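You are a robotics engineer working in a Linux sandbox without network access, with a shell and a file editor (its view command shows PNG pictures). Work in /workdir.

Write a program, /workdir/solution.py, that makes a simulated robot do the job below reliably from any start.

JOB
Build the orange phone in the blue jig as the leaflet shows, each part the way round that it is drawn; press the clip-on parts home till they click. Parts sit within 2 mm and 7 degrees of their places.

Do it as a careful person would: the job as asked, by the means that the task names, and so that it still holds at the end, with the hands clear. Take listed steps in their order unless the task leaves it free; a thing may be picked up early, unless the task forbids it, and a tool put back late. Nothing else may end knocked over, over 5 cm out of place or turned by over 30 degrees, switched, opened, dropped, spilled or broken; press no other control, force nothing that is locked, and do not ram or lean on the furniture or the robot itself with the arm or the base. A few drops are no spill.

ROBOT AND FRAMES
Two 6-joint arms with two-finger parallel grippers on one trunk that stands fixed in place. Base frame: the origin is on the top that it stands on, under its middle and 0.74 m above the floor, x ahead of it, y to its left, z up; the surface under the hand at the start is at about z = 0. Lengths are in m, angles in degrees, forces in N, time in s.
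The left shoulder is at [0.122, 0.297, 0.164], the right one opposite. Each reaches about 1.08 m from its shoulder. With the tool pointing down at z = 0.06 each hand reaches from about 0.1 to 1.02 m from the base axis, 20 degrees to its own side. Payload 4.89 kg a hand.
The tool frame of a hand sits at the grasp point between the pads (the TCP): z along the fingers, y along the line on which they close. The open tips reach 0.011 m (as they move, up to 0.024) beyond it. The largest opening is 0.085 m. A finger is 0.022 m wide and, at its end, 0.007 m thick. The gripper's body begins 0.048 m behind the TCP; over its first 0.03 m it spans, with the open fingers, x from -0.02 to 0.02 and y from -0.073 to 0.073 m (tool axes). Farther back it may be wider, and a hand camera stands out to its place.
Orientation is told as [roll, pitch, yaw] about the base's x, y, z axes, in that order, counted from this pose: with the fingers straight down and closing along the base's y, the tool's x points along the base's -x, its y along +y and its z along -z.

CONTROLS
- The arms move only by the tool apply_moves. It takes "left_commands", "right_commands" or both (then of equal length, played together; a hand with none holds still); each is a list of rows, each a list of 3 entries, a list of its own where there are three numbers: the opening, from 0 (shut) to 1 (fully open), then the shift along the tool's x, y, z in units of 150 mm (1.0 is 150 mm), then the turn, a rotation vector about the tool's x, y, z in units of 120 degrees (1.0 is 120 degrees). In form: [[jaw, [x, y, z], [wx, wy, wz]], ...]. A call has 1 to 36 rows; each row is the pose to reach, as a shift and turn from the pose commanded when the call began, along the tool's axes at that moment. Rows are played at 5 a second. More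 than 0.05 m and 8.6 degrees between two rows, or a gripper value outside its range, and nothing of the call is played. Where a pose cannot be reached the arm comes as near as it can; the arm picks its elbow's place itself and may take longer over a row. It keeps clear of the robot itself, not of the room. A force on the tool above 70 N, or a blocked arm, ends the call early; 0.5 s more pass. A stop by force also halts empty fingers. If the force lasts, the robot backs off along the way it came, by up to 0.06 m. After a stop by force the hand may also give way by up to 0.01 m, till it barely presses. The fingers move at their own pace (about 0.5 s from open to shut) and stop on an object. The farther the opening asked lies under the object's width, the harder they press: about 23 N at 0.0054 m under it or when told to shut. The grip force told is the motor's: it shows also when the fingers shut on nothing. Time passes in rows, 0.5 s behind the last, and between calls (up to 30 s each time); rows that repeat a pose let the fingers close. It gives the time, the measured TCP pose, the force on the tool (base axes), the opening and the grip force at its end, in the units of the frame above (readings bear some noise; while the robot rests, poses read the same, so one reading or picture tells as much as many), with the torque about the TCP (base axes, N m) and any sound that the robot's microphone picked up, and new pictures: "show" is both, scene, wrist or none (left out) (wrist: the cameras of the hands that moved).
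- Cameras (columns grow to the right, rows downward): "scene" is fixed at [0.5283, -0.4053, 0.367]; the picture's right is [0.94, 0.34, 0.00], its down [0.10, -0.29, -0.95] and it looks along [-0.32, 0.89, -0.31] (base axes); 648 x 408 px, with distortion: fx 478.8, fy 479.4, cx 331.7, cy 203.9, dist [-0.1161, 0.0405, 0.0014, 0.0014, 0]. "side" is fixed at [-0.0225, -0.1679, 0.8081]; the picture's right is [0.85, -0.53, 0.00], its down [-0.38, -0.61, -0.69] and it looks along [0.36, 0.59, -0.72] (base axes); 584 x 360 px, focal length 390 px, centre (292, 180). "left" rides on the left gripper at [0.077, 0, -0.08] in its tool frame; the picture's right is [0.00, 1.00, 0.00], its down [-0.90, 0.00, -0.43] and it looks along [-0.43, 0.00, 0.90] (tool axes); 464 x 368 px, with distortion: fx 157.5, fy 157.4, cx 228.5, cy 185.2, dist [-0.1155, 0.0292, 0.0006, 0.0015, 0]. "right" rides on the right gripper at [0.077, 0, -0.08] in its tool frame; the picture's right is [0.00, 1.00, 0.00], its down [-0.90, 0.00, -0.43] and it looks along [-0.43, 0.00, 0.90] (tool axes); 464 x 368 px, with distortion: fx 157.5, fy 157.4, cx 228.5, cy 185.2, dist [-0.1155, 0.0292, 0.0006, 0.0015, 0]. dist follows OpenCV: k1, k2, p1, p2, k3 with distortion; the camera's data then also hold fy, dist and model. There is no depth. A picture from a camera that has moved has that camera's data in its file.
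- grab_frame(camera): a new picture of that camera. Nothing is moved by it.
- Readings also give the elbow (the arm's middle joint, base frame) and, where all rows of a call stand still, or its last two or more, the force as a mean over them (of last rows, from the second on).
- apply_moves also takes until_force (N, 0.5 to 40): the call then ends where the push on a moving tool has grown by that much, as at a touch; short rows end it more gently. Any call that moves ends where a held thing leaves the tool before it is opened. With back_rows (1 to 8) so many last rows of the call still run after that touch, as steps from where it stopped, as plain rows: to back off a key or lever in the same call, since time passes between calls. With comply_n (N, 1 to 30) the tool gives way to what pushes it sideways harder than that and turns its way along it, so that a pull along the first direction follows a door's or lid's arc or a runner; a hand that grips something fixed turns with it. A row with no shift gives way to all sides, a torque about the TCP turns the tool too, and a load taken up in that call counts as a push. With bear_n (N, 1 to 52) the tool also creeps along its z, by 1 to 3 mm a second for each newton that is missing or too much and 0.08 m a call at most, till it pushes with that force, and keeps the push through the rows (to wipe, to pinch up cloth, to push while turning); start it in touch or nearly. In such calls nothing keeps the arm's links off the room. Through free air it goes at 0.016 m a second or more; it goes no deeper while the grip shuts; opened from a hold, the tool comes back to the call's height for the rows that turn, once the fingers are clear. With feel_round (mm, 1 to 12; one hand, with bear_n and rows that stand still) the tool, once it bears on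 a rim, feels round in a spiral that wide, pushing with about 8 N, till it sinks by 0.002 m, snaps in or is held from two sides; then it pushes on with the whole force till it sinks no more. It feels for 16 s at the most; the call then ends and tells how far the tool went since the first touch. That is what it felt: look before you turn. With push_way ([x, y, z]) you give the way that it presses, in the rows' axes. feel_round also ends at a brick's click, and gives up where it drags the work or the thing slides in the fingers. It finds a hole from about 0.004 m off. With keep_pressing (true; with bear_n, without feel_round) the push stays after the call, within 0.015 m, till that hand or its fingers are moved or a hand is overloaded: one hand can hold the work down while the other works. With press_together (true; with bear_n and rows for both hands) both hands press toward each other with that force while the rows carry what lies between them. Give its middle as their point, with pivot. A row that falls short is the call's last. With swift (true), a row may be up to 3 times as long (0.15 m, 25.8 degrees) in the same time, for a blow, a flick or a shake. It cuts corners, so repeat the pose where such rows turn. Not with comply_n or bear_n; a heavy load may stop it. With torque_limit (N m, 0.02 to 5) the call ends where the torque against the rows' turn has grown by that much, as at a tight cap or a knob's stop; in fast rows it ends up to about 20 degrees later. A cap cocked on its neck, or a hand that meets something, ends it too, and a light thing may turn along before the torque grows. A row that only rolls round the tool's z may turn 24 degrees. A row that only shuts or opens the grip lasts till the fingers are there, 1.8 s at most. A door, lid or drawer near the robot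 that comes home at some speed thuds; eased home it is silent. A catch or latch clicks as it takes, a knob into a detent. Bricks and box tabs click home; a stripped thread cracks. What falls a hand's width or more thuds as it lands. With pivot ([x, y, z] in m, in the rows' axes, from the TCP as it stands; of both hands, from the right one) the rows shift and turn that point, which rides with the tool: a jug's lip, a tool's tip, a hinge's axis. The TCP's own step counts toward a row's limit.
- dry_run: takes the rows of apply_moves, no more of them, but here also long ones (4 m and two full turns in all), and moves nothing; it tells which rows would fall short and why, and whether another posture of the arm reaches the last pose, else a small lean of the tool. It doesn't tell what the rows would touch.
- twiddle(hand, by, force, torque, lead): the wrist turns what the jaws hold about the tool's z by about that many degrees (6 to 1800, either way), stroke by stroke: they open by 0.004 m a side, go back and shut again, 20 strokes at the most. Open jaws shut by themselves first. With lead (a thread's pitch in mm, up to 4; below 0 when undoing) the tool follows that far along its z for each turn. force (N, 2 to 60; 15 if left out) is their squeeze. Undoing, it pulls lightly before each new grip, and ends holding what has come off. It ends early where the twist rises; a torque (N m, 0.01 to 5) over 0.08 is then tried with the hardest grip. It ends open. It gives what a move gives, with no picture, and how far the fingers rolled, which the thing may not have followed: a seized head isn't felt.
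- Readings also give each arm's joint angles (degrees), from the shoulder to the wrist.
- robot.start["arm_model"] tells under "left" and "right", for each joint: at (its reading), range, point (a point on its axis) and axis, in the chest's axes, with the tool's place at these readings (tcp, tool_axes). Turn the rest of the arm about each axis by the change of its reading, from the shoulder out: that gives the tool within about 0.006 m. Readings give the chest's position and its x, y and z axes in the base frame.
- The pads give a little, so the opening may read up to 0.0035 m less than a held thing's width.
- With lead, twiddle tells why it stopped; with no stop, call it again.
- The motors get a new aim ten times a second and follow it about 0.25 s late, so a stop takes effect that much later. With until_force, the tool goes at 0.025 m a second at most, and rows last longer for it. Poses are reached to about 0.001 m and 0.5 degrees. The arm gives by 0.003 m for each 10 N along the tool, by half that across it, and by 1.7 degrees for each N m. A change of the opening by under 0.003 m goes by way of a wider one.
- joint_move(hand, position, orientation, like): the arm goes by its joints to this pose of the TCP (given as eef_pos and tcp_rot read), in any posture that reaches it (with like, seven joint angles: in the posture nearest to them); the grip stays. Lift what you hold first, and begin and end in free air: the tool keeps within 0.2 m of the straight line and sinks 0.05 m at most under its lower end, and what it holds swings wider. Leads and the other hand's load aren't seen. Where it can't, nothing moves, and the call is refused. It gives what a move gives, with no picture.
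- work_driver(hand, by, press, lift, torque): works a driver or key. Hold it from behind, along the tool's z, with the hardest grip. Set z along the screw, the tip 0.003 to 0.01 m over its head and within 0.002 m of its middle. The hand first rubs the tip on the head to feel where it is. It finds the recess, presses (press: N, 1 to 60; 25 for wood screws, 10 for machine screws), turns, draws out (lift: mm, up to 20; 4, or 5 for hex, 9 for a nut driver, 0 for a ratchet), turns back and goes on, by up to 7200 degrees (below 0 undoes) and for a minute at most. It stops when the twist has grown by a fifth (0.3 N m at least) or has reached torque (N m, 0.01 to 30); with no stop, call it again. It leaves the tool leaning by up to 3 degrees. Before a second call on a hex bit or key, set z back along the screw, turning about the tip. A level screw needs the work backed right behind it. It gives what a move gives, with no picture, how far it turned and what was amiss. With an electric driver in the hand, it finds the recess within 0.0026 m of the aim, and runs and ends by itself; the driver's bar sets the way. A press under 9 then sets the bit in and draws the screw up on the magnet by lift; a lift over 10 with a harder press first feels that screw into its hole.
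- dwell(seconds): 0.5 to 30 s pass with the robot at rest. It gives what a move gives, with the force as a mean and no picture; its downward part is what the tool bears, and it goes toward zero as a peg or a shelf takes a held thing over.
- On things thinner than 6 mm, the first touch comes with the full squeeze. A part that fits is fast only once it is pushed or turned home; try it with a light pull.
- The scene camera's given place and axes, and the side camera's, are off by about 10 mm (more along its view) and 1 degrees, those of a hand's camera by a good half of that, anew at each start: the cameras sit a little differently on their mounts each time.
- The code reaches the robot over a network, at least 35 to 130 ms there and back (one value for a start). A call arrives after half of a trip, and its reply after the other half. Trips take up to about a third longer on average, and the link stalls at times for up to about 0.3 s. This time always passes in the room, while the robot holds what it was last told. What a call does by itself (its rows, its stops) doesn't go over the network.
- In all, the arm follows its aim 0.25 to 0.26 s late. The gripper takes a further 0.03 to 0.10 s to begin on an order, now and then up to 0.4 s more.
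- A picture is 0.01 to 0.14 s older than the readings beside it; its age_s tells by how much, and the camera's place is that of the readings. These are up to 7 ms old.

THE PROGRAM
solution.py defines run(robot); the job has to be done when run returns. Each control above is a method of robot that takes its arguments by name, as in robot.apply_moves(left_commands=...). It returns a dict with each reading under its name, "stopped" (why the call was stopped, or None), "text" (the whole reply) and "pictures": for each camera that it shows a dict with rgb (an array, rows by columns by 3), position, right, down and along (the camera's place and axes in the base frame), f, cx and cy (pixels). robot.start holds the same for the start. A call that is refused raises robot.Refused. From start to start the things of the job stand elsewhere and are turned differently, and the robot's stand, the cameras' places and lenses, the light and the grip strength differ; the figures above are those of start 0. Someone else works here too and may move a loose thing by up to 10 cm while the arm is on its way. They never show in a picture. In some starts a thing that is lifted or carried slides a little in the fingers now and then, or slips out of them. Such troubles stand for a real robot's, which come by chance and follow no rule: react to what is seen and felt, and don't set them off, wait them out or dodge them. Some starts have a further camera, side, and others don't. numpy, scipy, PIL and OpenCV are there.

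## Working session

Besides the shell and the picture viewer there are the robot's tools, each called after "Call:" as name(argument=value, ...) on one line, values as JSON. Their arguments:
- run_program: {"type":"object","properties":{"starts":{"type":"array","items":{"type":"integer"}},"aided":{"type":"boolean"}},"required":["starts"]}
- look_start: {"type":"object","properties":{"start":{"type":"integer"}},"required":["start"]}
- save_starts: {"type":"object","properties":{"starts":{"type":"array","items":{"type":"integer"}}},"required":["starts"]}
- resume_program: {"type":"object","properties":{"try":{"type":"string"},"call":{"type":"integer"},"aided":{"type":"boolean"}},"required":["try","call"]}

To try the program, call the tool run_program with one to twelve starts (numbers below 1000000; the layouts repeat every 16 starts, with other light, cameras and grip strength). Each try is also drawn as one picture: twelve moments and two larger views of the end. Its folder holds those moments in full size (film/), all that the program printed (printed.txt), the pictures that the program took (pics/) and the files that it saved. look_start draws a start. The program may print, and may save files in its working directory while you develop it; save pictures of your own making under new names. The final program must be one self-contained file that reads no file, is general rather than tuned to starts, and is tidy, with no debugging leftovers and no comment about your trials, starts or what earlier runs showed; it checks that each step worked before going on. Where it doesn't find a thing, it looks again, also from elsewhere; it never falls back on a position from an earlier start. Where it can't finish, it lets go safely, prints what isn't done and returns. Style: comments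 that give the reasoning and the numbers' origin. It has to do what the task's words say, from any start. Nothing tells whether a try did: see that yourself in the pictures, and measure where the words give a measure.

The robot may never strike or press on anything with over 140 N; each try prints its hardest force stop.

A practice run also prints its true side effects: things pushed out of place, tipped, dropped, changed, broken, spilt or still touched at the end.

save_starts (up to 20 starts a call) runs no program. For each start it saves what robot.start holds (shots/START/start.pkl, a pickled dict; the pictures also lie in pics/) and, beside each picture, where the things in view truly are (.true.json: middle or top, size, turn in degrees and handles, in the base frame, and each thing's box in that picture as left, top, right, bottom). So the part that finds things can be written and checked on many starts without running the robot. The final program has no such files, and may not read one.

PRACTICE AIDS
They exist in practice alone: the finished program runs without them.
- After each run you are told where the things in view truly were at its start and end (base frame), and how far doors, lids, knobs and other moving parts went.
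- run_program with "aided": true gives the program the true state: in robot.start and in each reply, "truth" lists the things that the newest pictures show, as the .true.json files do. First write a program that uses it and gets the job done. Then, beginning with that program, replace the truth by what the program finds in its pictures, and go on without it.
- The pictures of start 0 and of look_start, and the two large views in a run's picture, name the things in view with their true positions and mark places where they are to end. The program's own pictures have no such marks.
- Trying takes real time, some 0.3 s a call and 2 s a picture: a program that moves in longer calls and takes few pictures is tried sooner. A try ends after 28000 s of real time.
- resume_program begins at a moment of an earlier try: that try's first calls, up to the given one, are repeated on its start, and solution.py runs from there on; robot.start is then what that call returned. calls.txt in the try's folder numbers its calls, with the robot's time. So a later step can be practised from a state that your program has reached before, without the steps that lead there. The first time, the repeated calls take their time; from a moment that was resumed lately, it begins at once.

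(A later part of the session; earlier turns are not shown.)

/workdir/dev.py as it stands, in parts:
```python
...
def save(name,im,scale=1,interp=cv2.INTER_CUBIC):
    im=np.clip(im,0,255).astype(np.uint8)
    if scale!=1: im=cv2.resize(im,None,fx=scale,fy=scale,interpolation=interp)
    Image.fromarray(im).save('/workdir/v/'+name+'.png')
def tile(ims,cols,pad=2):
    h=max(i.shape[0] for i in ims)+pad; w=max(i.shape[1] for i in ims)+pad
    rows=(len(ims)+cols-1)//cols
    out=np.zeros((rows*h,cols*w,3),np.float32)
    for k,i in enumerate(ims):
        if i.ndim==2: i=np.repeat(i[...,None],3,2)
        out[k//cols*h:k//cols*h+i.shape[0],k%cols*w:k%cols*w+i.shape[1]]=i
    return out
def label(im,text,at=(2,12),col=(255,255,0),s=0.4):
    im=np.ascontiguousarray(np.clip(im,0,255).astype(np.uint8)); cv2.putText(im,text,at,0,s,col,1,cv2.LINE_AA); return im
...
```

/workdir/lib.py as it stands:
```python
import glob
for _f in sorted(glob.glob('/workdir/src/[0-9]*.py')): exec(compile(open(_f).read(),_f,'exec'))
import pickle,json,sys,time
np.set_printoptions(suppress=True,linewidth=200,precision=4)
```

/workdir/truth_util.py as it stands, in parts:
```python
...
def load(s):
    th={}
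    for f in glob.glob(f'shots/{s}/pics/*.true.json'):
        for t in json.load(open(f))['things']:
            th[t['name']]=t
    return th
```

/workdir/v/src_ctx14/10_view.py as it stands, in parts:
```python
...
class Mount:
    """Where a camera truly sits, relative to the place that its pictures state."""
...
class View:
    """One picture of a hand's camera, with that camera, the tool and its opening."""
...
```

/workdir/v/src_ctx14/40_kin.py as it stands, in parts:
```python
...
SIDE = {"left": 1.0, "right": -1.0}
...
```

Call:
run_program(starts=[130,131,132,133,134,135,136,137,138,139,140,141])

```text
start 130: the program ran to its end; ended at 1495 s after 937 calls; force stops 0; side effects: none; picture: runs/050_start130/film.png
truly, at the start (base frame, m): phone frame middle [0.168, 0.226, 0.017], turned -82.0 degrees; earpiece middle [0.183, -0.318, 0.016], turned -96.0 degrees; selfie camera middle [0.306, -0.327, 0.016], turned -95.0 degrees; headphone jack middle [0.121, -0.313, 0.016], turned -95.0 degrees; loudspeaker middle [0.126, -0.251, 0.016], turned -90.0 degrees; vibration motor middle [0.249, -0.261, 0.015], turned -93.0 degrees; green main board middle [0.185, 0.1, 0.015], turned -81.0 degrees; blue port board middle [0.286, 0.069, 0.015], turned -86.0 degrees; teal battery middle [0.256, 0.277, 0.016], turned -78.0 degrees; fingerprint reader middle [0.245, -0.322, 0.015], turned -97.0 degrees; main camera middle [0.13, -0.189, 0.016], turned -96.0 degrees; wide camera middle [0.316, -0.203, 0.016], turned -93.0 degrees; square shield middle [0.192, -0.194, 0.015], turned -97.0 degrees; copper shield middle [0.311, -0.265, 0.015], turned -98.0 degrees; card reader middle [0.437, -0.356, 0.002], turned -113.0 degrees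; orange link strip middle [0.376, 0.107, 0.013], turned -79.0 degrees
truly, at the end (base frame, m): phone frame middle [0.33, -0.065, 0.02], turned -90.0 degrees; green main board middle [0.33, -0.036, 0.023], turned -90.0 degrees; teal battery middle [0.33, -0.082, 0.022], turned -90.0 degrees; fingerprint reader middle [0.33, -0.045, 0.031], turned -98.0 degrees; orange link strip middle [0.32, -0.082, 0.025], turned -90.0 degrees; large bracket middle [0.33, -0.036, 0.025], turned -91.0 degrees; small bracket middle [0.33, -0.119, 0.024], turned 90.0 degrees; orange back cover middle [0.33, -0.065, 0.026], turned -90.0 degrees; camera bezel middle [0.338, -0.025, 0.034], turned -90.0 degrees; narrow parts board middle [0.218, -0.258, 0.007], turned -94.0 degrees; leaflet middle [0.62, -0.065, 0.133], turned -90.0 degrees; wide parts board middle [0.27, 0.178, 0.007], turned -82.0 degrees
phone frame: in place
headphone jack: in place
earpiece: in place
selfie camera: in place
vibration motor: in place
loudspeaker: in place
main board: in place
port board: in place
wide camera: in place, clicked home
main camera: in place, clicked home
  square shield: it does not show where it was seen
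square shield: in place, clicked home
card reader: in place, clicked home
copper shield: in place, clicked home
battery: in place
link strip: in place, clicked home
large bracket: in place, clicked home
small bracket: in place, clicked home
fingerprint reader: in place
  back cover: the left arm was stopped on its way: stopped in row 9 (left hand): the held thing left the tool; the commanded pose is now the measured one
  the fingers stand 57.8 mm apart instead of 62.0
back cover: in place, clicked home
camera cover: in place, clicked home
The phone is built.

start 131: the program ran to its end; ended at 1466 s after 1023 calls; force stops 0; side effects: none; picture: runs/050_start131/film.png
truly, at the start (base frame, m): phone frame middle [0.247, 0.308, 0.017], turned -101.0 degrees; earpiece middle [0.322, -0.4, 0.016], turned -69.0 degrees; selfie camera middle [0.437, -0.354, 0.016], turned -69.0 degrees; headphone jack middle [0.265, -0.423, 0.016], turned -69.0 degrees; loudspeaker middle [0.242, -0.366, 0.016], turned -64.0 degrees; vibration motor middle [0.357, -0.319, 0.015], turned -67.0 degrees; green main board middle [0.223, 0.183, 0.015], turned -99.0 degrees; blue port board middle [0.308, 0.121, 0.015], turned -105.0 degrees; teal battery middle [0.348, 0.327, 0.016], turned -97.0 degrees; fingerprint reader middle [0.38, -0.377, 0.015], turned -70.0 degrees; main camera middle [0.219, -0.308, 0.016], turned -69.0 degrees; wide camera middle [0.391, -0.239, 0.016], turned -67.0 degrees; square shield middle [0.276, -0.285, 0.015], turned -71.0 degrees; copper shield middle [0.414, -0.296, 0.015], turned -72.0 degrees; card reader middle [0.234, -0.43, 0.008], turned 129.0 degrees; orange link strip middle [0.406, 0.128, 0.013], turned -98.0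 degrees
truly, at the end (base frame, m): phone frame middle [0.33, -0.065, 0.02], turned -90.0 degrees; loudspeaker middle [0.347, -0.119, 0.022], turned -90.0 degrees; green main board middle [0.33, -0.035, 0.023], turned -90.0 degrees; blue port board middle [0.327, -0.119, 0.023], turned -90.0 degrees; teal battery middle [0.33, -0.082, 0.022], turned -90.0 degrees; fingerprint reader middle [0.33, -0.044, 0.031], turned -72.0 degrees; main camera middle [0.346, -0.025, 0.025], turned -89.0 degrees; wide camera middle [0.33, -0.025, 0.025], turned -90.0 degrees; square shield middle [0.336, -0.043, 0.024], turned -90.0 degrees; orange link strip middle [0.32, -0.082, 0.025], turned -90.0 degrees; large bracket middle [0.33, -0.035, 0.025], turned -90.0 degrees; small bracket middle [0.33, -0.118, 0.024], turned -90.0 degrees; orange back cover middle [0.33, -0.065, 0.026], turned -90.0 degrees; camera bezel middle [0.339, -0.025, 0.034], turned -90.0 degrees; wide parts board middle [0.329, 0.229, 0.007], turned -101.0 degrees; narrow parts board middle [0.328, -0.331, 0.007], turned -68.0 degrees
  phone frame: the right arm was stopped on its way: stopped in row 14 (right hand): the held thing left the tool; the commanded pose is now the measured one
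  the fingers stand 56.8 mm apart instead of 62.0
phone frame: in place
headphone jack: in place
earpiece: in place
selfie camera: in place
vibration motor: in place
loudspeaker: in place
main board: in place
port board: in place
wide camera: in place, clicked home
main camera: in place, clicked home
square shield: in place, clicked home
card reader: in place, clicked home
  copper shield: the fingers stand 0.2 mm apart instead of 9.8
copper shield: in place, clicked home
battery: in place
link strip: in place, clicked home
large bracket: in place, clicked home
small bracket: in place, clicked home
fingerprint reader: in place
back cover: in place, clicked home
camera cover: in place, clicked home
The phone is built.

start 132: the program ran to its end; ended at 1266 s after 855 calls; force stops 0; side effects: none; picture: runs/050_start132/film.png
truly, at the start (base frame, m): phone frame middle [0.218, 0.454, 0.017], turned -91.0 degrees; earpiece middle [0.176, -0.201, 0.016], turned -93.0 degrees; selfie camera middle [0.3, -0.205, 0.016], turned -93.0 degrees; headphone jack middle [0.114, -0.198, 0.016], turned -93.0 degrees; loudspeaker middle [0.117, -0.136, 0.016], turned -88.0 degrees; vibration motor middle [0.241, -0.141, 0.015], turned -91.0 degrees; green main board middle [0.215, 0.327, 0.015], turned -90.0 degrees; blue port board middle [0.309, 0.28, 0.015], turned -95.0 degrees; teal battery middle [0.313, 0.49, 0.016], turned -87.0 degrees; fingerprint reader middle [0.238, -0.203, 0.015], turned -95.0 degrees; main camera middle [0.119, -0.074, 0.016], turned -94.0 degrees; wide camera middle [0.305, -0.082, 0.016], turned -91.0 degrees; square shield middle [0.181, -0.077, 0.015], turned -95.0 degrees; copper shield middle [0.303, -0.143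, 0.015], turned -96.0 degrees; orange link strip middle [0.404, 0.303, 0.013], turned -89.0 degrees; large bracket middle [0.062, 0.267, 0.005], turned 118.0 degrees
truly, at the end (base frame, m): phone frame middle [0.28, 0.135, 0.02], turned -90.0 degrees; loudspeaker middle [0.297, 0.081, 0.022], turned -90.0 degrees; green main board middle [0.281, 0.164, 0.023], turned -90.0 degrees; blue port board middle [0.278, 0.081, 0.023], turned -90.0 degrees; teal battery middle [0.28, 0.118, 0.022], turned -90.0 degrees; fingerprint reader middle [0.28, 0.155, 0.031], turned -96.0 degrees; square shield middle [0.287, 0.156, 0.024], turned -90.0 degrees; orange link strip middle [0.27, 0.118, 0.025], turned -90.0 degrees; large bracket middle [0.28, 0.164, 0.025], turned -90.0 degrees; small bracket middle [0.28, 0.081, 0.024], turned -90.0 degrees; orange back cover middle [0.28, 0.135, 0.026], turned -90.0 degrees; camera bezel middle [0.289, 0.175, 0.034], turned -91.0 degrees; wide parts board middle [0.311, 0.39, 0.007], turned -91.0 degrees; leaflet middle [0.564, 0.15, 0.133], turned -89.0 degrees; narrow parts board middle [0.21, -0.14, 0.007], turned -92.0 degrees
  looking from elsewhere: no clear way for the left arm to [ 0.17  -0.278  0.157]
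  looking from elsewhere: no clear way for the left arm to [ 0.17  -0.278  0.157]
phone frame: in place
headphone jack: in place
earpiece: in place
selfie camera: in place
vibration motor: in place
loudspeaker: in place
main board: in place
port board: in place
wide camera: in place, clicked home
main camera: in place, clicked home
  square shield: it does not show where it was seen
square shield: in place, clicked home
card reader: in place, clicked home
copper shield: in place, clicked home
battery: in place
link strip: in place, clicked home
  looking from elsewhere: the left arm cannot make way for the other
large bracket: in place, clicked home
small bracket: in place, clicked home
fingerprint reader: in place
back cover: in place, clicked home
camera cover: in place, clicked home
The phone is built.

start 133: the program ran to its end; ended at 1219 s after 826 calls; force stops 0; side effects: none; picture: runs/050_start133/film.png
truly, at the start (base frame, m): phone frame middle [0.213, 0.458, 0.017], turned -90.0 degrees; earpiece middle [0.183, -0.193, 0.016], turned -93.0 degrees; selfie camera middle [0.307, -0.198, 0.016], turned -93.0 degrees; headphone jack middle [0.121, -0.191, 0.016], turned -93.0 degrees; loudspeaker middle [0.124, -0.129, 0.016], turned -88.0 degrees; vibration motor middle [0.247, -0.133, 0.015], turned -91.0 degrees; green main board middle [0.213, 0.331, 0.015], turned -89.0 degrees; blue port board middle [0.308, 0.286, 0.015], turned -94.0 degrees; teal battery middle [0.308, 0.496, 0.016], turned -86.0 degrees; fingerprint reader middle [0.245, -0.195, 0.015], turned -95.0 degrees; main camera middle [0.126, -0.067, 0.016], turned -94.0 degrees; wide camera middle [0.312, -0.074, 0.016], turned -91.0 degrees; square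 shield middle [0.188, -0.069, 0.015], turned -95.0 degrees; copper shield middle [0.309, -0.136, 0.015], turned -96.0 degrees; card reader middle [0.131, 0.114, 0.002], turned 42.0 degrees; orange link strip middle [0.403, 0.311, 0.013], turned -87.0 degrees
truly, at the end (base frame, m): phone frame middle [0.28, 0.135, 0.02], turned -90.0 degrees; green main board middle [0.281, 0.164, 0.023], turned -90.0 degrees; teal battery middle [0.28, 0.118, 0.022], turned -90.0 degrees; fingerprint reader middle [0.28, 0.155, 0.031], turned -96.0 degrees; square shield middle [0.287, 0.156, 0.024], turned -90.0 degrees; orange link strip middle [0.27, 0.118, 0.025], turned -90.0 degrees; large bracket middle [0.28, 0.164, 0.025], turned -90.0 degrees; small bracket middle [0.28, 0.081, 0.024], turned -90.0 degrees; orange back cover middle [0.28, 0.135, 0.026], turned -90.0 degrees; camera bezel middle [0.289, 0.175, 0.034], turned -90.0 degrees; narrow parts board middle [0.216, -0.132, 0.007], turned -92.0 degrees; leaflet middle [0.569, 0.135, 0.133], turned -90.0 degrees; wide parts board middle [0.308, 0.396, 0.007], turned -90.0 degrees
phone frame: in place
headphone jack: in place
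  earpiece: it does not show where it was seen
earpiece: in place
selfie camera: in place
vibration motor: in place
loudspeaker: in place
main board: in place
port board: in place
wide camera: in place, clicked home
main camera: in place, clicked home
square shield: in place, clicked home
card reader: in place, clicked home
copper shield: in place, clicked home
battery: in place
link strip: in place, clicked home
large bracket: in place, clicked home
small bracket: in place, clicked home
fingerprint reader: in place
back cover: in place, clicked home
camera cover: in place, clicked home
The phone is built.

start 134: the program ran to its end; ended at 1478 s after 1016 calls; force stops 0; side effects: none; picture: runs/050_start134/film.png
truly, at the start (base frame, m): phone frame middle [0.216, 0.386, 0.017], turned -89.0 degrees; earpiece middle [0.249, -0.24, 0.016], turned -103.0 degrees; selfie camera middle [0.37, -0.265, 0.016], turned -103.0 degrees; headphone jack middle [0.188, -0.227, 0.016], turned -103.0 degrees; loudspeaker middle [0.201, -0.167, 0.016], turned -98.0 degrees; vibration motor middle [0.322, -0.192, 0.015], turned -101.0 degrees; green main board middle [0.218, 0.259, 0.015], turned -87.0 degrees; blue port board middle [0.314, 0.216, 0.015], turned -93.0 degrees; teal battery middle [0.31, 0.425, 0.016], turned -85.0 degrees; fingerprint reader middle [0.309, -0.253, 0.015], turned -104.0 degrees; main camera middle [0.213, -0.106, 0.016], turned -103.0 degrees; wide camera middle [0.395, -0.144, 0.016], turned -100.0 degrees; square shield middle [0.274, -0.119, 0.015], turned -105.0 degrees; copper shield middle [0.383, -0.205, 0.015], turned -105.0 degrees; card reader middle [0.366, -0.236, 0.008], turned 15.0 degrees; orange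 link strip middle [0.409, 0.242, 0.013], turned -86.0 degrees
truly, at the end (base frame, m): phone frame middle [0.28, 0.035, 0.02], turned -90.0 degrees; headphone jack middle [0.263, 0.092, 0.022], turned -90.0 degrees; loudspeaker middle [0.297, -0.019, 0.022], turned -90.0 degrees; green main board middle [0.28, 0.064, 0.023], turned -90.0 degrees; blue port board middle [0.277, -0.02, 0.023], turned -90.0 degrees; teal battery middle [0.28, 0.018, 0.022], turned -90.0 degrees; fingerprint reader middle [0.28, 0.055, 0.031], turned -103.0 degrees; main camera middle [0.297, 0.075, 0.025], turned -89.0 degrees; square shield middle [0.287, 0.056, 0.024], turned -90.0 degrees; orange link strip middle [0.27, 0.018, 0.025], turned -90.0 degrees; large bracket middle [0.28, 0.064, 0.025], turned -90.0 degrees; small bracket middle [0.28, -0.019, 0.024], turned -90.0 degrees; orange back cover middle [0.28, 0.035, 0.026], turned -90.0 degrees; camera bezel middle [0.289, 0.075, 0.034], turned -91.0 degrees; narrow parts board middle [0.292, -0.185, 0.007], turned -102.0 degrees; leaflet middle [0.573, 0.131, 0.133], turned -90.0 degrees
  phone frame: it does not show where it was seen
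phone frame: in place
headphone jack: in place
earpiece: in place
selfie camera: in place
vibration motor: in place
loudspeaker: in place
main board: in place
  port board: the right arm was stopped on its way: stopped in row 5 (right hand): the held thing left the tool; the commanded pose is now the measured one
  the fingers stand 14.6 mm apart instead of 19.8
port board: in place
wide camera: in place, clicked home
main camera: in place, clicked home
square shield: in place, clicked home
card reader: in place, clicked home
copper shield: in place, clicked home
battery: in place
link strip: in place, clicked home
large bracket: in place, clicked home
small bracket: in place, clicked home
fingerprint reader: in place
back cover: in place, clicked home
camera cover: in place, clicked home
The phone is built.

start 135: the program ran to its end; ended at 1512 s after 880 calls; force stops 0; side effects: none; picture: runs/050_start135/film.png
truly, at the start (base frame, m): phone frame middle [0.179, 0.671, 0.017], turned -73.0 degrees; earpiece middle [0.221, 0.038, 0.016], turned -76.0 degrees; selfie camera middle [0.341, 0.07, 0.016], turned -76.0 degrees; headphone jack middle [0.161, 0.022, 0.016], turned -76.0 degrees; loudspeaker middle [0.145, 0.082, 0.016], turned -71.0 degrees; vibration motor middle [0.265, 0.114, 0.015], turned -74.0 degrees; green main board middle [0.215, 0.549, 0.015], turned -72.0 degrees; blue port board middle [0.319, 0.533, 0.015], turned -78.0 degrees; teal battery middle [0.26, 0.734, 0.016], turned -70.0 degrees; fingerprint reader middle [0.281, 0.054, 0.015], turned -77.0 degrees; main camera middle [0.129, 0.142, 0.016], turned -76.0 degrees; wide camera middle [0.309, 0.19, 0.016], turned -74.0 degrees; square shield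 middle [0.189, 0.158, 0.015], turned -78.0 degrees; copper shield middle [0.325, 0.13, 0.015], turned -79.0 degrees; card reader middle [0.144, 0.292, 0.002], turned -38.0 degrees; orange link strip middle [0.403, 0.583, 0.013], turned -71.0 degrees
truly, at the end (base frame, m): phone frame middle [0.33, 0.335, 0.02], turned -90.0 degrees; earpiece middle [0.331, 0.393, 0.022], turned -90.0 degrees; selfie camera middle [0.348, 0.394, 0.022], turned -90.0 degrees; headphone jack middle [0.313, 0.392, 0.022], turned -90.0 degrees; loudspeaker middle [0.347, 0.281, 0.022], turned -90.0 degrees; vibration motor middle [0.311, 0.281, 0.022], turned -78.0 degrees; green main board middle [0.242, 0.345, 0.012], turned -97.0 degrees; blue port board middle [0.328, 0.281, 0.023], turned -90.0 degrees; teal battery middle [0.26, 0.734, 0.016], turned -70.0 degrees; fingerprint reader middle [0.281, 0.054, 0.015], turned -77.0 degrees; main camera middle [0.26, 0.354, 0.014], turned -97.0 degrees; wide camera middle [0.243, 0.356, 0.014], turned -97.0 degrees; square shield middle [0.247, 0.337, 0.014], turned -97.0 degrees; copper shield middle [0.325, 0.13, 0.015], turned -79.0 degrees; card reader middle [0.322, 0.355, 0.022], turned -90.0 degrees; orange link strip middle [0.403, 0.583, 0.013], turned -71.0 degrees
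phone frame: in place
  headphone jack: the left arm was stopped on its way: stopped in row 22 (left hand): the held thing left the tool; the commanded pose is now the measured one
  the fingers stand 6.9 mm apart instead of 12.6
headphone jack: in place
earpiece: in place
selfie camera: in place
vibration motor: in place
loudspeaker: in place
main board: in place
port board: in place
wide camera: in place, clicked home
main camera: in place, clicked home
  square shield: it lies 2.1 mm and 0 degrees off its place
square shield: in place, clicked home
  card reader: its top feels -5.5 mm off its height
  card reader: the fingers stand 1.4 mm apart instead of 7.9
  card reader: the fingers stand 2.3 mm apart instead of 11.3
  the fingers stand 2.3 mm apart instead of 11.3
  card reader: the right hand does not come to rest at [0.235 0.351 0.037]
  card reader: its top feels -2.4 mm off its height
  card reader: the fingers stand 9.2 mm apart instead of 13.8
  card reader: the fingers stand 3.0 mm apart instead of 10.1
  the fingers stand 3.0 mm apart instead of 10.1
  card reader: it does not show where it was seen
  card reader: no clear way for the left arm to [0.256 0.328 0.08 ]
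  card reader: its top feels -2.5 mm off its height
  card reader: the fingers stand 9.4 mm apart instead of 13.8
  card reader: the fingers stand 8.8 mm apart instead of 13.8
Not done: card reader, copper shield, battery, link strip, large bracket, small bracket, fingerprint reader, back cover, camera cover

start 136: the program ran to its end; ended at 1439 s after 944 calls; force stops 0; side effects: none; picture: runs/050_start136/film.png
truly, at the start (base frame, m): phone frame middle [0.259, 0.294, 0.017], turned -93.0 degrees; earpiece middle [0.282, -0.388, 0.016], turned -106.0 degrees; selfie camera middle [0.402, -0.419, 0.016], turned -106.0 degrees; headphone jack middle [0.222, -0.372, 0.016], turned -105.0 degrees; loudspeaker middle [0.237, -0.312, 0.016], turned -101.0 degrees; vibration motor middle [0.357, -0.343, 0.015], turned -103.0 degrees; green main board middle [0.253, 0.167, 0.015], turned -92.0 degrees; blue port board middle [0.345, 0.118, 0.015], turned -97.0 degrees; teal battery middle [0.356, 0.327, 0.016], turned -89.0 degrees; fingerprint reader middle [0.342, -0.403, 0.015], turned -107.0 degrees; main camera middle [0.253, -0.252, 0.016], turned -106.0 degrees; wide camera middle [0.433, -0.299, 0.016], turned -103.0 degrees; square shield middle [0.313, -0.268, 0.015], turned -107.0 degrees; copper shield middle [0.417, -0.359, 0.015], turned -108.0 degrees; card reader middle [0.463, -0.189, 0.002], turned -56.0 degrees; orange link strip middle [0.441, 0.138, 0.013], turned -90.0 degrees
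truly, at the end (base frame, m): phone frame middle [0.33, -0.065, 0.02], turned -90.0 degrees; loudspeaker middle [0.347, -0.119, 0.022], turned -90.0 degrees; fingerprint reader middle [0.33, -0.045, 0.031], turned -105.0 degrees; main camera middle [0.346, -0.025, 0.025], turned -89.0 degrees; wide camera middle [0.33, -0.026, 0.025], turned -90.0 degrees; square shield middle [0.336, -0.044, 0.024], turned -89.0 degrees; orange link strip middle [0.32, -0.082, 0.025], turned -89.0 degrees; large bracket middle [0.33, -0.036, 0.025], turned -90.0 degrees; small bracket middle [0.33, -0.119, 0.024], turned 90.0 degrees; orange back cover middle [0.33, -0.065, 0.026], turned -90.0 degrees; camera bezel middle [0.339, -0.025, 0.034], turned -89.0 degrees; wide parts board middle [0.351, 0.227, 0.007], turned -93.0 degrees; leaflet middle [0.62, -0.1, 0.133], turned -91.0 degrees; narrow parts board middle [0.327, -0.335, 0.007], turned -104.0 degrees
phone frame: in place
headphone jack: in place
earpiece: in place
selfie camera: in place
vibration motor: in place
  looking from elsewhere: no clear way for the left arm to [ 0.24  -0.396  0.066]
  looking from elsewhere: no clear way for the left arm to [ 0.24  -0.396  0.066]
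loudspeaker: in place
main board: in place
port board: in place
wide camera: in place, clicked home
main camera: in place, clicked home
  square shield: it does not show where it was seen
square shield: in place, clicked home
card reader: in place, clicked home
copper shield: in place, clicked home
battery: in place
link strip: in place, clicked home
  large bracket: it does not show where it was seen
large bracket: in place, clicked home
small bracket: in place, clicked home
fingerprint reader: in place
back cover: in place, clicked home
camera cover: in place, clicked home
The phone is built.

start 137: the program ran to its end; ended at 1391 s after 867 calls; force stops 0; side effects: none; picture: runs/050_start137/film.png
truly, at the start (base frame, m): phone frame middle [0.18, 0.311, 0.017], turned -87.0 degrees; earpiece middle [0.336, -0.345, 0.016], turned -91.0 degrees; selfie camera middle [0.46, -0.344, 0.016], turned -91.0 degrees; headphone jack middle [0.274, -0.345, 0.016], turned -90.0 degrees; loudspeaker middle [0.273, -0.283, 0.016], turned -86.0 degrees; vibration motor middle [0.397, -0.282, 0.015], turned -88.0 degrees; green main board middle [0.185, 0.185, 0.015], turned -86.0 degrees; blue port board middle [0.282, 0.143, 0.015], turned -92.0 degrees; teal battery middle [0.273, 0.353, 0.016], turned -84.0 degrees; fingerprint reader middle [0.398, -0.344, 0.015], turned -92.0 degrees; main camera middle [0.272, -0.221, 0.016], turned -91.0 degrees; wide camera middle [0.458, -0.22, 0.016], turned -88.0 degrees; square shield middle [0.334, -0.221, 0.015], turned -92.0 degrees; copper shield middle [0.459, -0.282, 0.015], turned -93.0 degrees; card reader middle [0.148, -0.117, 0.002], turned 81.0 degrees; orange link strip middle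 [0.376, 0.172, 0.013], turned -85.0 degrees
truly, at the end (base frame, m): phone frame middle [0.33, -0.065, 0.02], turned -90.0 degrees; earpiece middle [0.33, -0.007, 0.022], turned -90.0 degrees; selfie camera middle [0.347, -0.006, 0.022], turned -90.0 degrees; headphone jack middle [0.313, -0.007, 0.022], turned -90.0 degrees; loudspeaker middle [0.347, -0.119, 0.022], turned -90.0 degrees; green main board middle [0.33, -0.036, 0.023], turned -90.0 degrees; blue port board middle [0.328, -0.119, 0.023], turned -90.0 degrees; teal battery middle [0.33, -0.082, 0.022], turned -90.0 degrees; fingerprint reader middle [0.33, -0.044, 0.031], turned -94.0 degrees; main camera middle [0.347, -0.025, 0.025], turned -89.0 degrees; wide camera middle [0.33, -0.025, 0.025], turned -89.0 degrees; square shield middle [0.337, -0.044, 0.024], turned -90.0 degrees; orange link strip middle [0.32, -0.082, 0.025], turned -88.0 degrees; large bracket middle [0.33, -0.035, 0.025], turned -90.0 degrees; small bracket middle [0.33, -0.118, 0.024], turned 90.0 degrees; orange back cover middle [0.33, -0.065, 0.026], turned -90.0 degrees
phone frame: in place
headphone jack: in place
earpiece: in place
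selfie camera: in place
vibration motor: in place
loudspeaker: in place
main board: in place
port board: in place
wide camera: in place, clicked home
main camera: in place, clicked home
  square shield: it does not show where it was seen
square shield: in place, clicked home
card reader: in place, clicked home
copper shield: in place, clicked home
battery: in place
link strip: in place, clicked home
large bracket: in place, clicked home
small bracket: in place, clicked home
fingerprint reader: in place
back cover: in place, clicked home
camera cover: in place, clicked home
The phone is built.

start 138: the program ran to its end; ended at 1235 s after 859 calls; force stops 0; side effects: none; picture: runs/050_start138/film.png
truly, at the start (base frame, m): phone frame middle [0.268, 0.382, 0.017], turned -90.0 degrees; earpiece middle [0.184, -0.259, 0.016], turned -104.0 degrees; selfie camera middle [0.305, -0.286, 0.016], turned -104.0 degrees; headphone jack middle [0.123, -0.245, 0.016], turned -103.0 degrees; loudspeaker middle [0.137, -0.185, 0.016], turned -99.0 degrees; vibration motor middle [0.258, -0.212, 0.015], turned -101.0 degrees; green main board middle [0.268, 0.255, 0.015], turned -89.0 degrees; blue port board middle [0.363, 0.209, 0.015], turned -94.0 degrees; teal battery middle [0.364, 0.419, 0.016], turned -86.0 degrees; fingerprint reader middle [0.244, -0.272, 0.015], turned -105.0 degrees; main camera middle [0.15, -0.124, 0.016], turned -104.0 degrees; wide camera middle [0.332, -0.164, 0.016], turned -101.0 degrees; square shield middle [0.211, -0.138, 0.015], turned -105.0 degrees; copper shield middle [0.318, -0.225, 0.015], turned -106.0 degrees; card reader middle [0.327, 0.184, 0.008], turned -91.0 degrees; orange link strip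 middle [0.458, 0.234, 0.013], turned -88.0 degrees
truly, at the end (base frame, m): phone frame middle [0.33, 0.035, 0.02], turned -90.0 degrees; loudspeaker middle [0.347, -0.019, 0.022], turned -90.0 degrees; green main board middle [0.331, 0.064, 0.023], turned -90.0 degrees; blue port board middle [0.327, -0.02, 0.023], turned -90.0 degrees; teal battery middle [0.33, 0.018, 0.022], turned -90.0 degrees; fingerprint reader middle [0.33, 0.055, 0.031], turned -105.0 degrees; main camera middle [0.347, 0.075, 0.025], turned -91.0 degrees; square shield middle [0.337, 0.056, 0.024], turned -91.0 degrees; orange link strip middle [0.32, 0.018, 0.025], turned -90.0 degrees; large bracket middle [0.33, 0.064, 0.025], turned -90.0 degrees; small bracket middle [0.33, -0.019, 0.024], turned -90.0 degrees; orange back cover middle [0.33, 0.035, 0.026], turned -90.0 degrees; camera bezel middle [0.339, 0.075, 0.034], turned -91.0 degrees; narrow parts board middle [0.228, -0.205, 0.007], turned -102.0 degrees; leaflet middle [0.611, 0.016, 0.133], turned -90.0 degrees; wide parts board middle [0.363, 0.319, 0.007], turned -90.0 degrees
phone frame: in place
headphone jack: in place
earpiece: in place
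selfie camera: in place
vibration motor: in place
loudspeaker: in place
main board: in place
port board: in place
wide camera: in place, clicked home
main camera: in place, clicked home
  square shield: it does not show where it was seen
square shield: in place, clicked home
card reader: in place, clicked home
copper shield: in place, clicked home
battery: in place
link strip: in place, clicked home
large bracket: in place, clicked home
small bracket: in place, clicked home
fingerprint reader: in place
back cover: in place, clicked home
camera cover: in place, clicked home
The phone is built.

start 139: the program ran to its end; ended at 1342 s after 843 calls; force stops 0; side effects: none; picture: runs/050_start139/film.png
truly, at the start (base frame, m): phone frame middle [0.193, 0.276, 0.017], turned -73.0 degrees; earpiece middle [0.25, -0.371, 0.016], turned -88.0 degrees; selfie camera middle [0.374, -0.364, 0.016], turned -88.0 degrees; headphone jack middle [0.188, -0.374, 0.016], turned -88.0 degrees; loudspeaker middle [0.185, -0.312, 0.016], turned -83.0 degrees; vibration motor middle [0.308, -0.306, 0.015], turned -86.0 degrees; green main board middle [0.23, 0.154, 0.015], turned -72.0 degrees; blue port board middle [0.334, 0.139, 0.015], turned -77.0 degrees; teal battery middle [0.273, 0.34, 0.016], turned -69.0 degrees; fingerprint reader middle [0.312, -0.367, 0.015], turned -89.0 degrees; main camera middle [0.181, -0.25, 0.016], turned -88.0 degrees; wide camera middle [0.367, -0.24, 0.016], turned -86.0 degrees; square shield middle [0.243, -0.247, 0.015], turned -90.0 degrees; copper shield middle [0.37, -0.302, 0.015], turned -91.0 degrees; card reader middle [0.423, -0.142, 0.002], turned -96.0 degrees; orange link strip middle [0.418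, 0.19, 0.013], turned -71.0 degrees
truly, at the end (base frame, m): phone frame middle [0.33, -0.065, 0.02], turned -90.0 degrees; loudspeaker middle [0.347, -0.119, 0.022], turned -90.0 degrees; green main board middle [0.33, -0.035, 0.023], turned -90.0 degrees; teal battery middle [0.33, -0.082, 0.022], turned -90.0 degrees; fingerprint reader middle [0.33, -0.045, 0.031], turned -89.0 degrees; square shield middle [0.337, -0.043, 0.024], turned -89.0 degrees; orange link strip middle [0.32, -0.082, 0.025], turned -90.0 degrees; large bracket middle [0.33, -0.036, 0.025], turned -90.0 degrees; small bracket middle [0.33, -0.119, 0.024], turned 90.0 degrees; orange back cover middle [0.33, -0.065, 0.026], turned -90.0 degrees; camera bezel middle [0.339, -0.025, 0.034], turned -90.0 degrees; narrow parts board middle [0.277, -0.307, 0.007], turned -87.0 degrees; leaflet middle [0.616, -0.079, 0.133], turned -91.0 degrees
phone frame: in place
headphone jack: in place
earpiece: in place
selfie camera: in place
vibration motor: in place
  looking from elsewhere: no clear way for the left arm to [ 0.251 -0.349  0.068]
  looking from elsewhere: no clear way for the left arm to [ 0.251 -0.349  0.068]
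loudspeaker: in place
main board: in place
port board: in place
wide camera: in place, clicked home
main camera: in place, clicked home
  square shield: it does not show where it was seen
square shield: in place, clicked home
card reader: in place, clicked home
copper shield: in place, clicked home
battery: in place
link strip: in place, clicked home
large bracket: in place, clicked home
small bracket: in place, clicked home
fingerprint reader: in place
back cover: in place, clicked home
camera cover: in place, clicked home
The phone is built.

start 140: the program ran to its end; ended at 1333 s after 905 calls; force stops 0; side effects: none; picture: runs/050_start140/film.png
truly, at the start (base frame, m): phone frame middle [0.216, 0.32, 0.017], turned -91.0 degrees; earpiece middle [0.326, -0.388, 0.016], turned -89.0 degrees; selfie camera middle [0.449, -0.382, 0.016], turned -88.0 degrees; headphone jack middle [0.264, -0.391, 0.016], turned -88.0 degrees; loudspeaker middle [0.261, -0.329, 0.016], turned -84.0 degrees; vibration motor middle [0.385, -0.323, 0.015], turned -86.0 degrees; green main board middle [0.214, 0.193, 0.015], turned -90.0 degrees; blue port board middle [0.308, 0.147, 0.015], turned -95.0 degrees; teal battery middle [0.312, 0.357, 0.016], turned -87.0 degrees; fingerprint reader middle [0.388, -0.385, 0.015], turned -90.0 degrees; main camera middle [0.258, -0.267, 0.016], turned -89.0 degrees; wide camera middle [0.444, -0.258, 0.016], turned -86.0 degrees; square shield middle [0.32, -0.264, 0.015], turned -90.0 degrees; copper shield middle [0.447, -0.32, 0.015], turned -91.0 degrees; card reader middle [0.133, -0.2, 0.002], turned 67.0 degrees; orange link strip middle [0.404, 0.17, 0.013], turned -88.0 degrees
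truly, at the end (base frame, m): phone frame middle [0.33, -0.065, 0.02], turned -90.0 degrees; earpiece middle [0.331, -0.006, 0.022], turned -90.0 degrees; headphone jack middle [0.313, -0.007, 0.022], turned -90.0 degrees; loudspeaker middle [0.347, -0.119, 0.022], turned -90.0 degrees; green main board middle [0.33, -0.036, 0.023], turned -90.0 degrees; blue port board middle [0.327, -0.119, 0.023], turned -90.0 degrees; teal battery middle [0.33, -0.082, 0.022], turned -90.0 degrees; fingerprint reader middle [0.33, -0.045, 0.031], turned -89.0 degrees; main camera middle [0.347, -0.025, 0.025], turned -90.0 degrees; wide camera middle [0.33, -0.025, 0.025], turned -90.0 degrees; square shield middle [0.336, -0.044, 0.024], turned -90.0 degrees; orange link strip middle [0.32, -0.082, 0.025], turned -89.0 degrees; large bracket middle [0.33, -0.035, 0.025], turned -90.0 degrees; small bracket middle [0.33, -0.118, 0.024], turned 90.0 degrees; orange back cover middle [0.33, -0.065, 0.026], turned -90.0 degrees; camera bezel middle [0.339, -0.025, 0.034], turned -89.0 degrees
phone frame: in place
headphone jack: in place
earpiece: in place
selfie camera: in place
vibration motor: in place
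loudspeaker: in place
main board: in place
port board: in place
wide camera: in place, clicked home
main camera: in place, clicked home
  square shield: it does not show where it was seen
square shield: in place, clicked home
card reader: in place, clicked home
copper shield: in place, clicked home
battery: in place
link strip: in place, clicked home
large bracket: in place, clicked home
small bracket: in place, clicked home
fingerprint reader: in place
back cover: in place, clicked home
camera cover: in place, clicked home
The phone is built.

start 141: the program ran to its end; ended at 1375 s after 931 calls; force stops 0; side effects: none; picture: runs/050_start141/film.png
truly, at the start (base frame, m): phone frame middle [0.225, 0.588, 0.017], turned -99.0 degrees; earpiece middle [0.193, -0.113, 0.016], turned -80.0 degrees; selfie camera middle [0.314, -0.09, 0.016], turned -80.0 degrees; headphone jack middle [0.132, -0.125, 0.016], turned -80.0 degrees; loudspeaker middle [0.12, -0.064, 0.016], turned -75.0 degrees; vibration motor middle [0.242, -0.041, 0.015], turned -78.0 degrees; green main board middle [0.204, 0.462, 0.015], turned -98.0 degrees; blue port board middle [0.29, 0.402, 0.015], turned -103.0 degrees; teal battery middle [0.325, 0.61, 0.016], turned -96.0 degrees; fingerprint reader middle [0.254, -0.102, 0.015], turned -82.0 degrees; main camera middle [0.108, -0.003, 0.016], turned -81.0 degrees; wide camera middle [0.291, 0.032, 0.016], turned -78.0 degrees; square shield middle [0.169, 0.008, 0.015], turned -82.0 degrees; copper shield middle [0.303, -0.029, 0.015], turned -83.0 degrees; card reader middle [0.483, 0.129, 0.002], turned 164.0 degrees; orange link strip middle [0.388, 0.411, 0.013], turned -97.0 degrees
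truly, at the end (base frame, m): fingerprint reader middle [0.33, 0.205, 0.031], turned -80.0 degrees; large bracket middle [0.33, 0.214, 0.025], turned -90.0 degrees; small bracket middle [0.33, 0.131, 0.024], turned -89.0 degrees; orange back cover middle [0.33, 0.185, 0.026], turned -90.0 degrees; camera bezel middle [0.339, 0.225, 0.034], turned -89.0 degrees; narrow parts board middle [0.211, -0.047, 0.007], turned -79.0 degrees; leaflet middle [0.612, 0.194, 0.133], turned -90.0 degrees
phone frame: in place
headphone jack: in place
earpiece: in place
selfie camera: in place
vibration motor: in place
loudspeaker: in place
main board: in place
port board: in place
wide camera: in place, clicked home
main camera: in place, clicked home
square shield: in place, clicked home
card reader: in place, clicked home
copper shield: in place, clicked home
battery: in place
link strip: in place, clicked home
large bracket: in place, clicked home
small bracket: in place, clicked home
fingerprint reader: in place
back cover: in place, clicked home
camera cover: in place, clicked home
The phone is built.
```

```bash
cd /workdir && cp solution.py v/solution_050.py && cat src/[0-9]*.py | grep -v '#D$' | diff - solution.py && echo same; ls runs/050_start135 runs/050_start135/film; ls runs/050_start135/pics | wc -l; ls runs/050_start135/pics | tail -5; head -5 runs/050_start135/calls.txt | cut -c1-250
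```

```text
same
runs/050_start135:
calls.txt
film
film.png
pics
printed.txt
solution.py

runs/050_start135/film:
00_0s.png
01_38s.png
02_95s.png
03_139s.png
04_231s.png
05_360s.png
06_504s.png
07_770s.png
08_904s.png
09_1057s.png
10_1300s.png
11_1512s.png
406
927_left.png
930_right.json
930_right.png
932_right.json
932_right.png
1 2.3 s apply_moves
2 3.1 s apply_moves
3 5.2 s apply_moves
4 6.0 s apply_moves
5 8.2 s apply_moves
```

View /workdir/runs/050_start135/film.png

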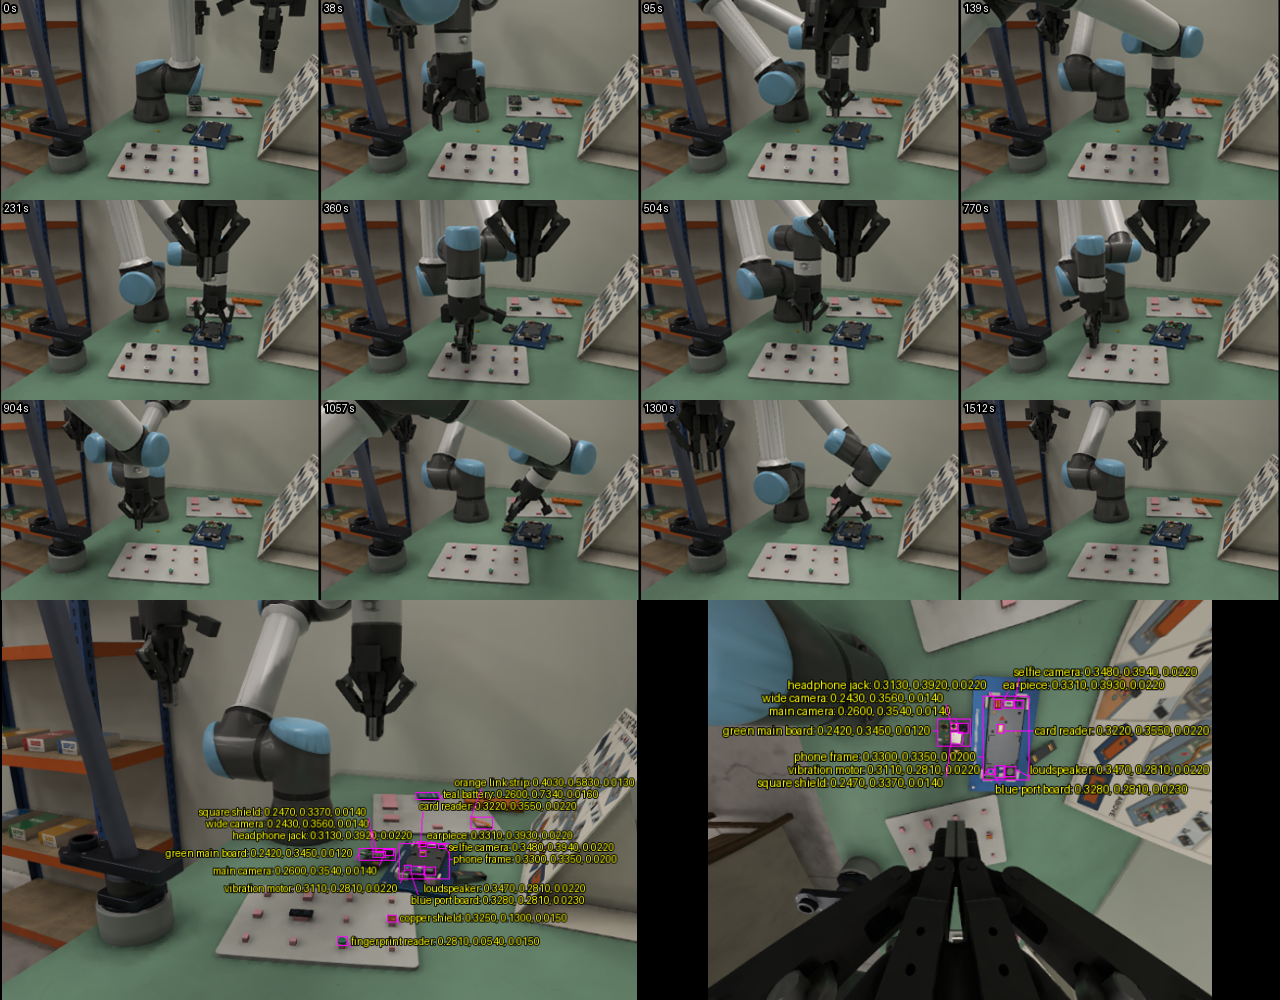

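```bash
cd /workdir && ls runs/050_start135/pics | grep json | tr '\n' ' ' | cut -c1-3000; echo; cat runs/050_start135/pics/932_right.json | head -c 900
```

```text
000_left.json 000_right.json 000_scene.json 000_side.json 002_left.json 005_left.json 007_left.json 010_left.json 012_left.json 018_right.json 020_right.json 023_right.json 025_right.json 028_right.json 030_right.json 033_right.json 035_right.json 038_right.json 040_right.json 043_right.json 050_left.json 062_left.json 065_left.json 067_left.json 070_left.json 072_left.json 074_left.json 079_right.json 089_right.json 091_right.json 094_right.json 096_right.json 099_right.json 101_right.json 106_left.json 108_left.json 112_left.json 117_left.json 123_left.json 137_left.json 146_left.json 148_left.json 150_left.json 154_left.json 166_left.json 174_left.json 176_left.json 180_left.json 197_left.json 200_left.json 212_left.json 219_left.json 222_left.json 224_left.json 227_left.json 238_left.json 243_left.json 255_left.json 265_left.json 270_left.json 272_left.json 275_left.json 288_left.json 292_left.json 303_left.json 310_left.json 315_left.json 317_left.json 321_left.json 326_left.json 329_left.json 336_left.json 343_left.json 345_left.json 347_left.json 351_left.json 362_left.json 364_left.json 373_left.json 381_left.json 383_left.json 385_left.json 388_left.json 395_left.json 400_left.json 409_left.json 417_left.json 419_left.json 421_left.json 425_left.json 446_left.json 449_left.json 461_left.json 468_left.json 470_left.json 472_left.json 476_left.json 486_left.json 488_left.json 494_left.json 502_left.json 504_left.json 506_left.json 509_left.json 519_left.json 521_left.json 529_left.json 538_left.json 540_left.json 543_left.json 546_left.json 555_left.json 557_left.json 565_left.json 567_left.json 569_left.json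 571_left.json 574_left.json 586_left.json 588_left.json 594_left.json 602_left.json 605_right.json 608_right.json 613_right.json 622_right.json 625_right.json 631_right.json 641_left.json 644_right.json 646_right.json 648_right.json 651_right.json 664_left.json 667_right.json 669_right.json 671_right.json 674_right.json 686_right.json 694_left.json 696_left.json 698_left.json 701_right.json 703_right.json 705_right.json 710_right.json 719_left.json 721_left.json 723_left.json 727_left.json 737_left.json 746_left.json 749_left.json 752_left.json 757_left.json 760_left.json 773_left.json 781_left.json 783_left.json 785_left.json 788_left.json 790_left.json 792_left.json 795_left.json 803_left.json 805_left.json 807_left.json 809_left.json 811_left.json 813_left.json 817_left.json 826_left.json 833_left.json 835_left.json 837_left.json 839_left.json 841_left.json 844_left.json 846_left.json 848_left.json 850_left.json 852_left.json 855_left.json 857_left.json 859_left.json 861_left.json 870_left.json 872_left.json 874_left.json 876_left.json 880_left.json 900_left.json 902_left.json 904_left.json 906_left.json 908_left.json 910_left.json 915_left.json 923_left.json 925_left.json 927_left.json 930_right.json 932_right.json 

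{"position": [0.2277, 0.301, 0.1451], "right": [0.4985, 0.8669, 0.0001], "down": [0.7821, -0.4498, 0.4314], "along": [0.374, -0.2149, -0.9022], "f": 157.5, "cx": 228.5, "cy": 185.2, "fy": 157.4, "dist": [-0.1155, 0.0292, 0.0006, 0.0015, 0], "model": "radial", "age_s": 0.121}
```

```bash
cd /workdir && cat > v/pics.py <<'EOF'
import sys,glob,json; sys.path.insert(0,'/workdir')
from dev import *
def picviews(run,lo=0,hi=9999):
    out=[]
    for p in sorted(glob.glob(f'/workdir/runs/{run}/pics/*.json'),key=lambda p:int(p.split('/')[-1].split('_')[0])):
        n,side=p.split('/')[-1][:-5].split('_'); n=int(n)
        if side in SIDE and lo<=n<=hi:
            d=json.load(open(p)); d['rgb']=np.array(Image.open(p[:-5]+'.png').convert('RGB'))
            v=View(d,Mount(),side,0.0); v.n=n; out.append(v)
    return out
if __name__=='__main__':
    run,lo,hi=sys.argv[1],int(sys.argv[2]),int(sys.argv[3])
    save('a',tile([label(v.image*1.2,f"{v.n} {v.side}") for v in picviews(run,lo,hi)],4),0.85)
EOF
python3 v/pics.py 050_start135 529 602
```

```text
(no output)
```

View /workdir/v/a.png

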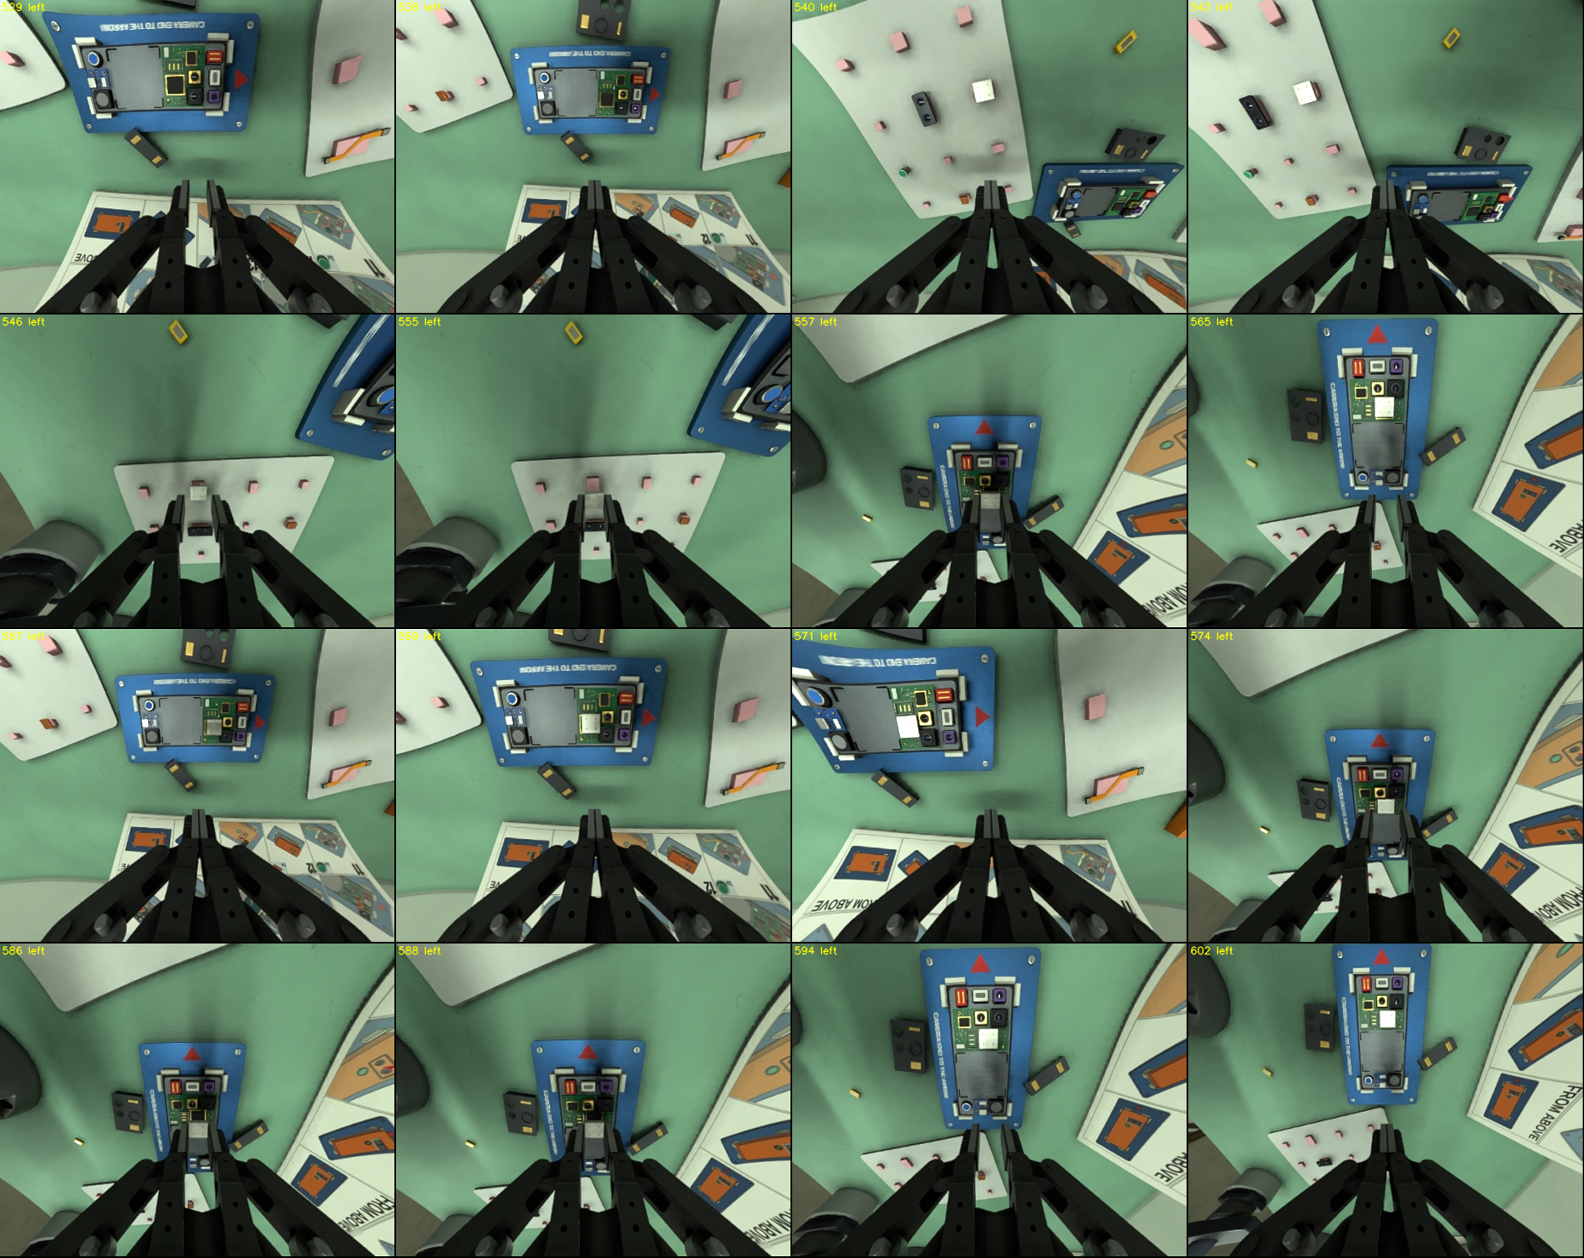

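```bash
cd /workdir && python3 v/pics.py 050_start135 605 664
```

```text
(no output)
```

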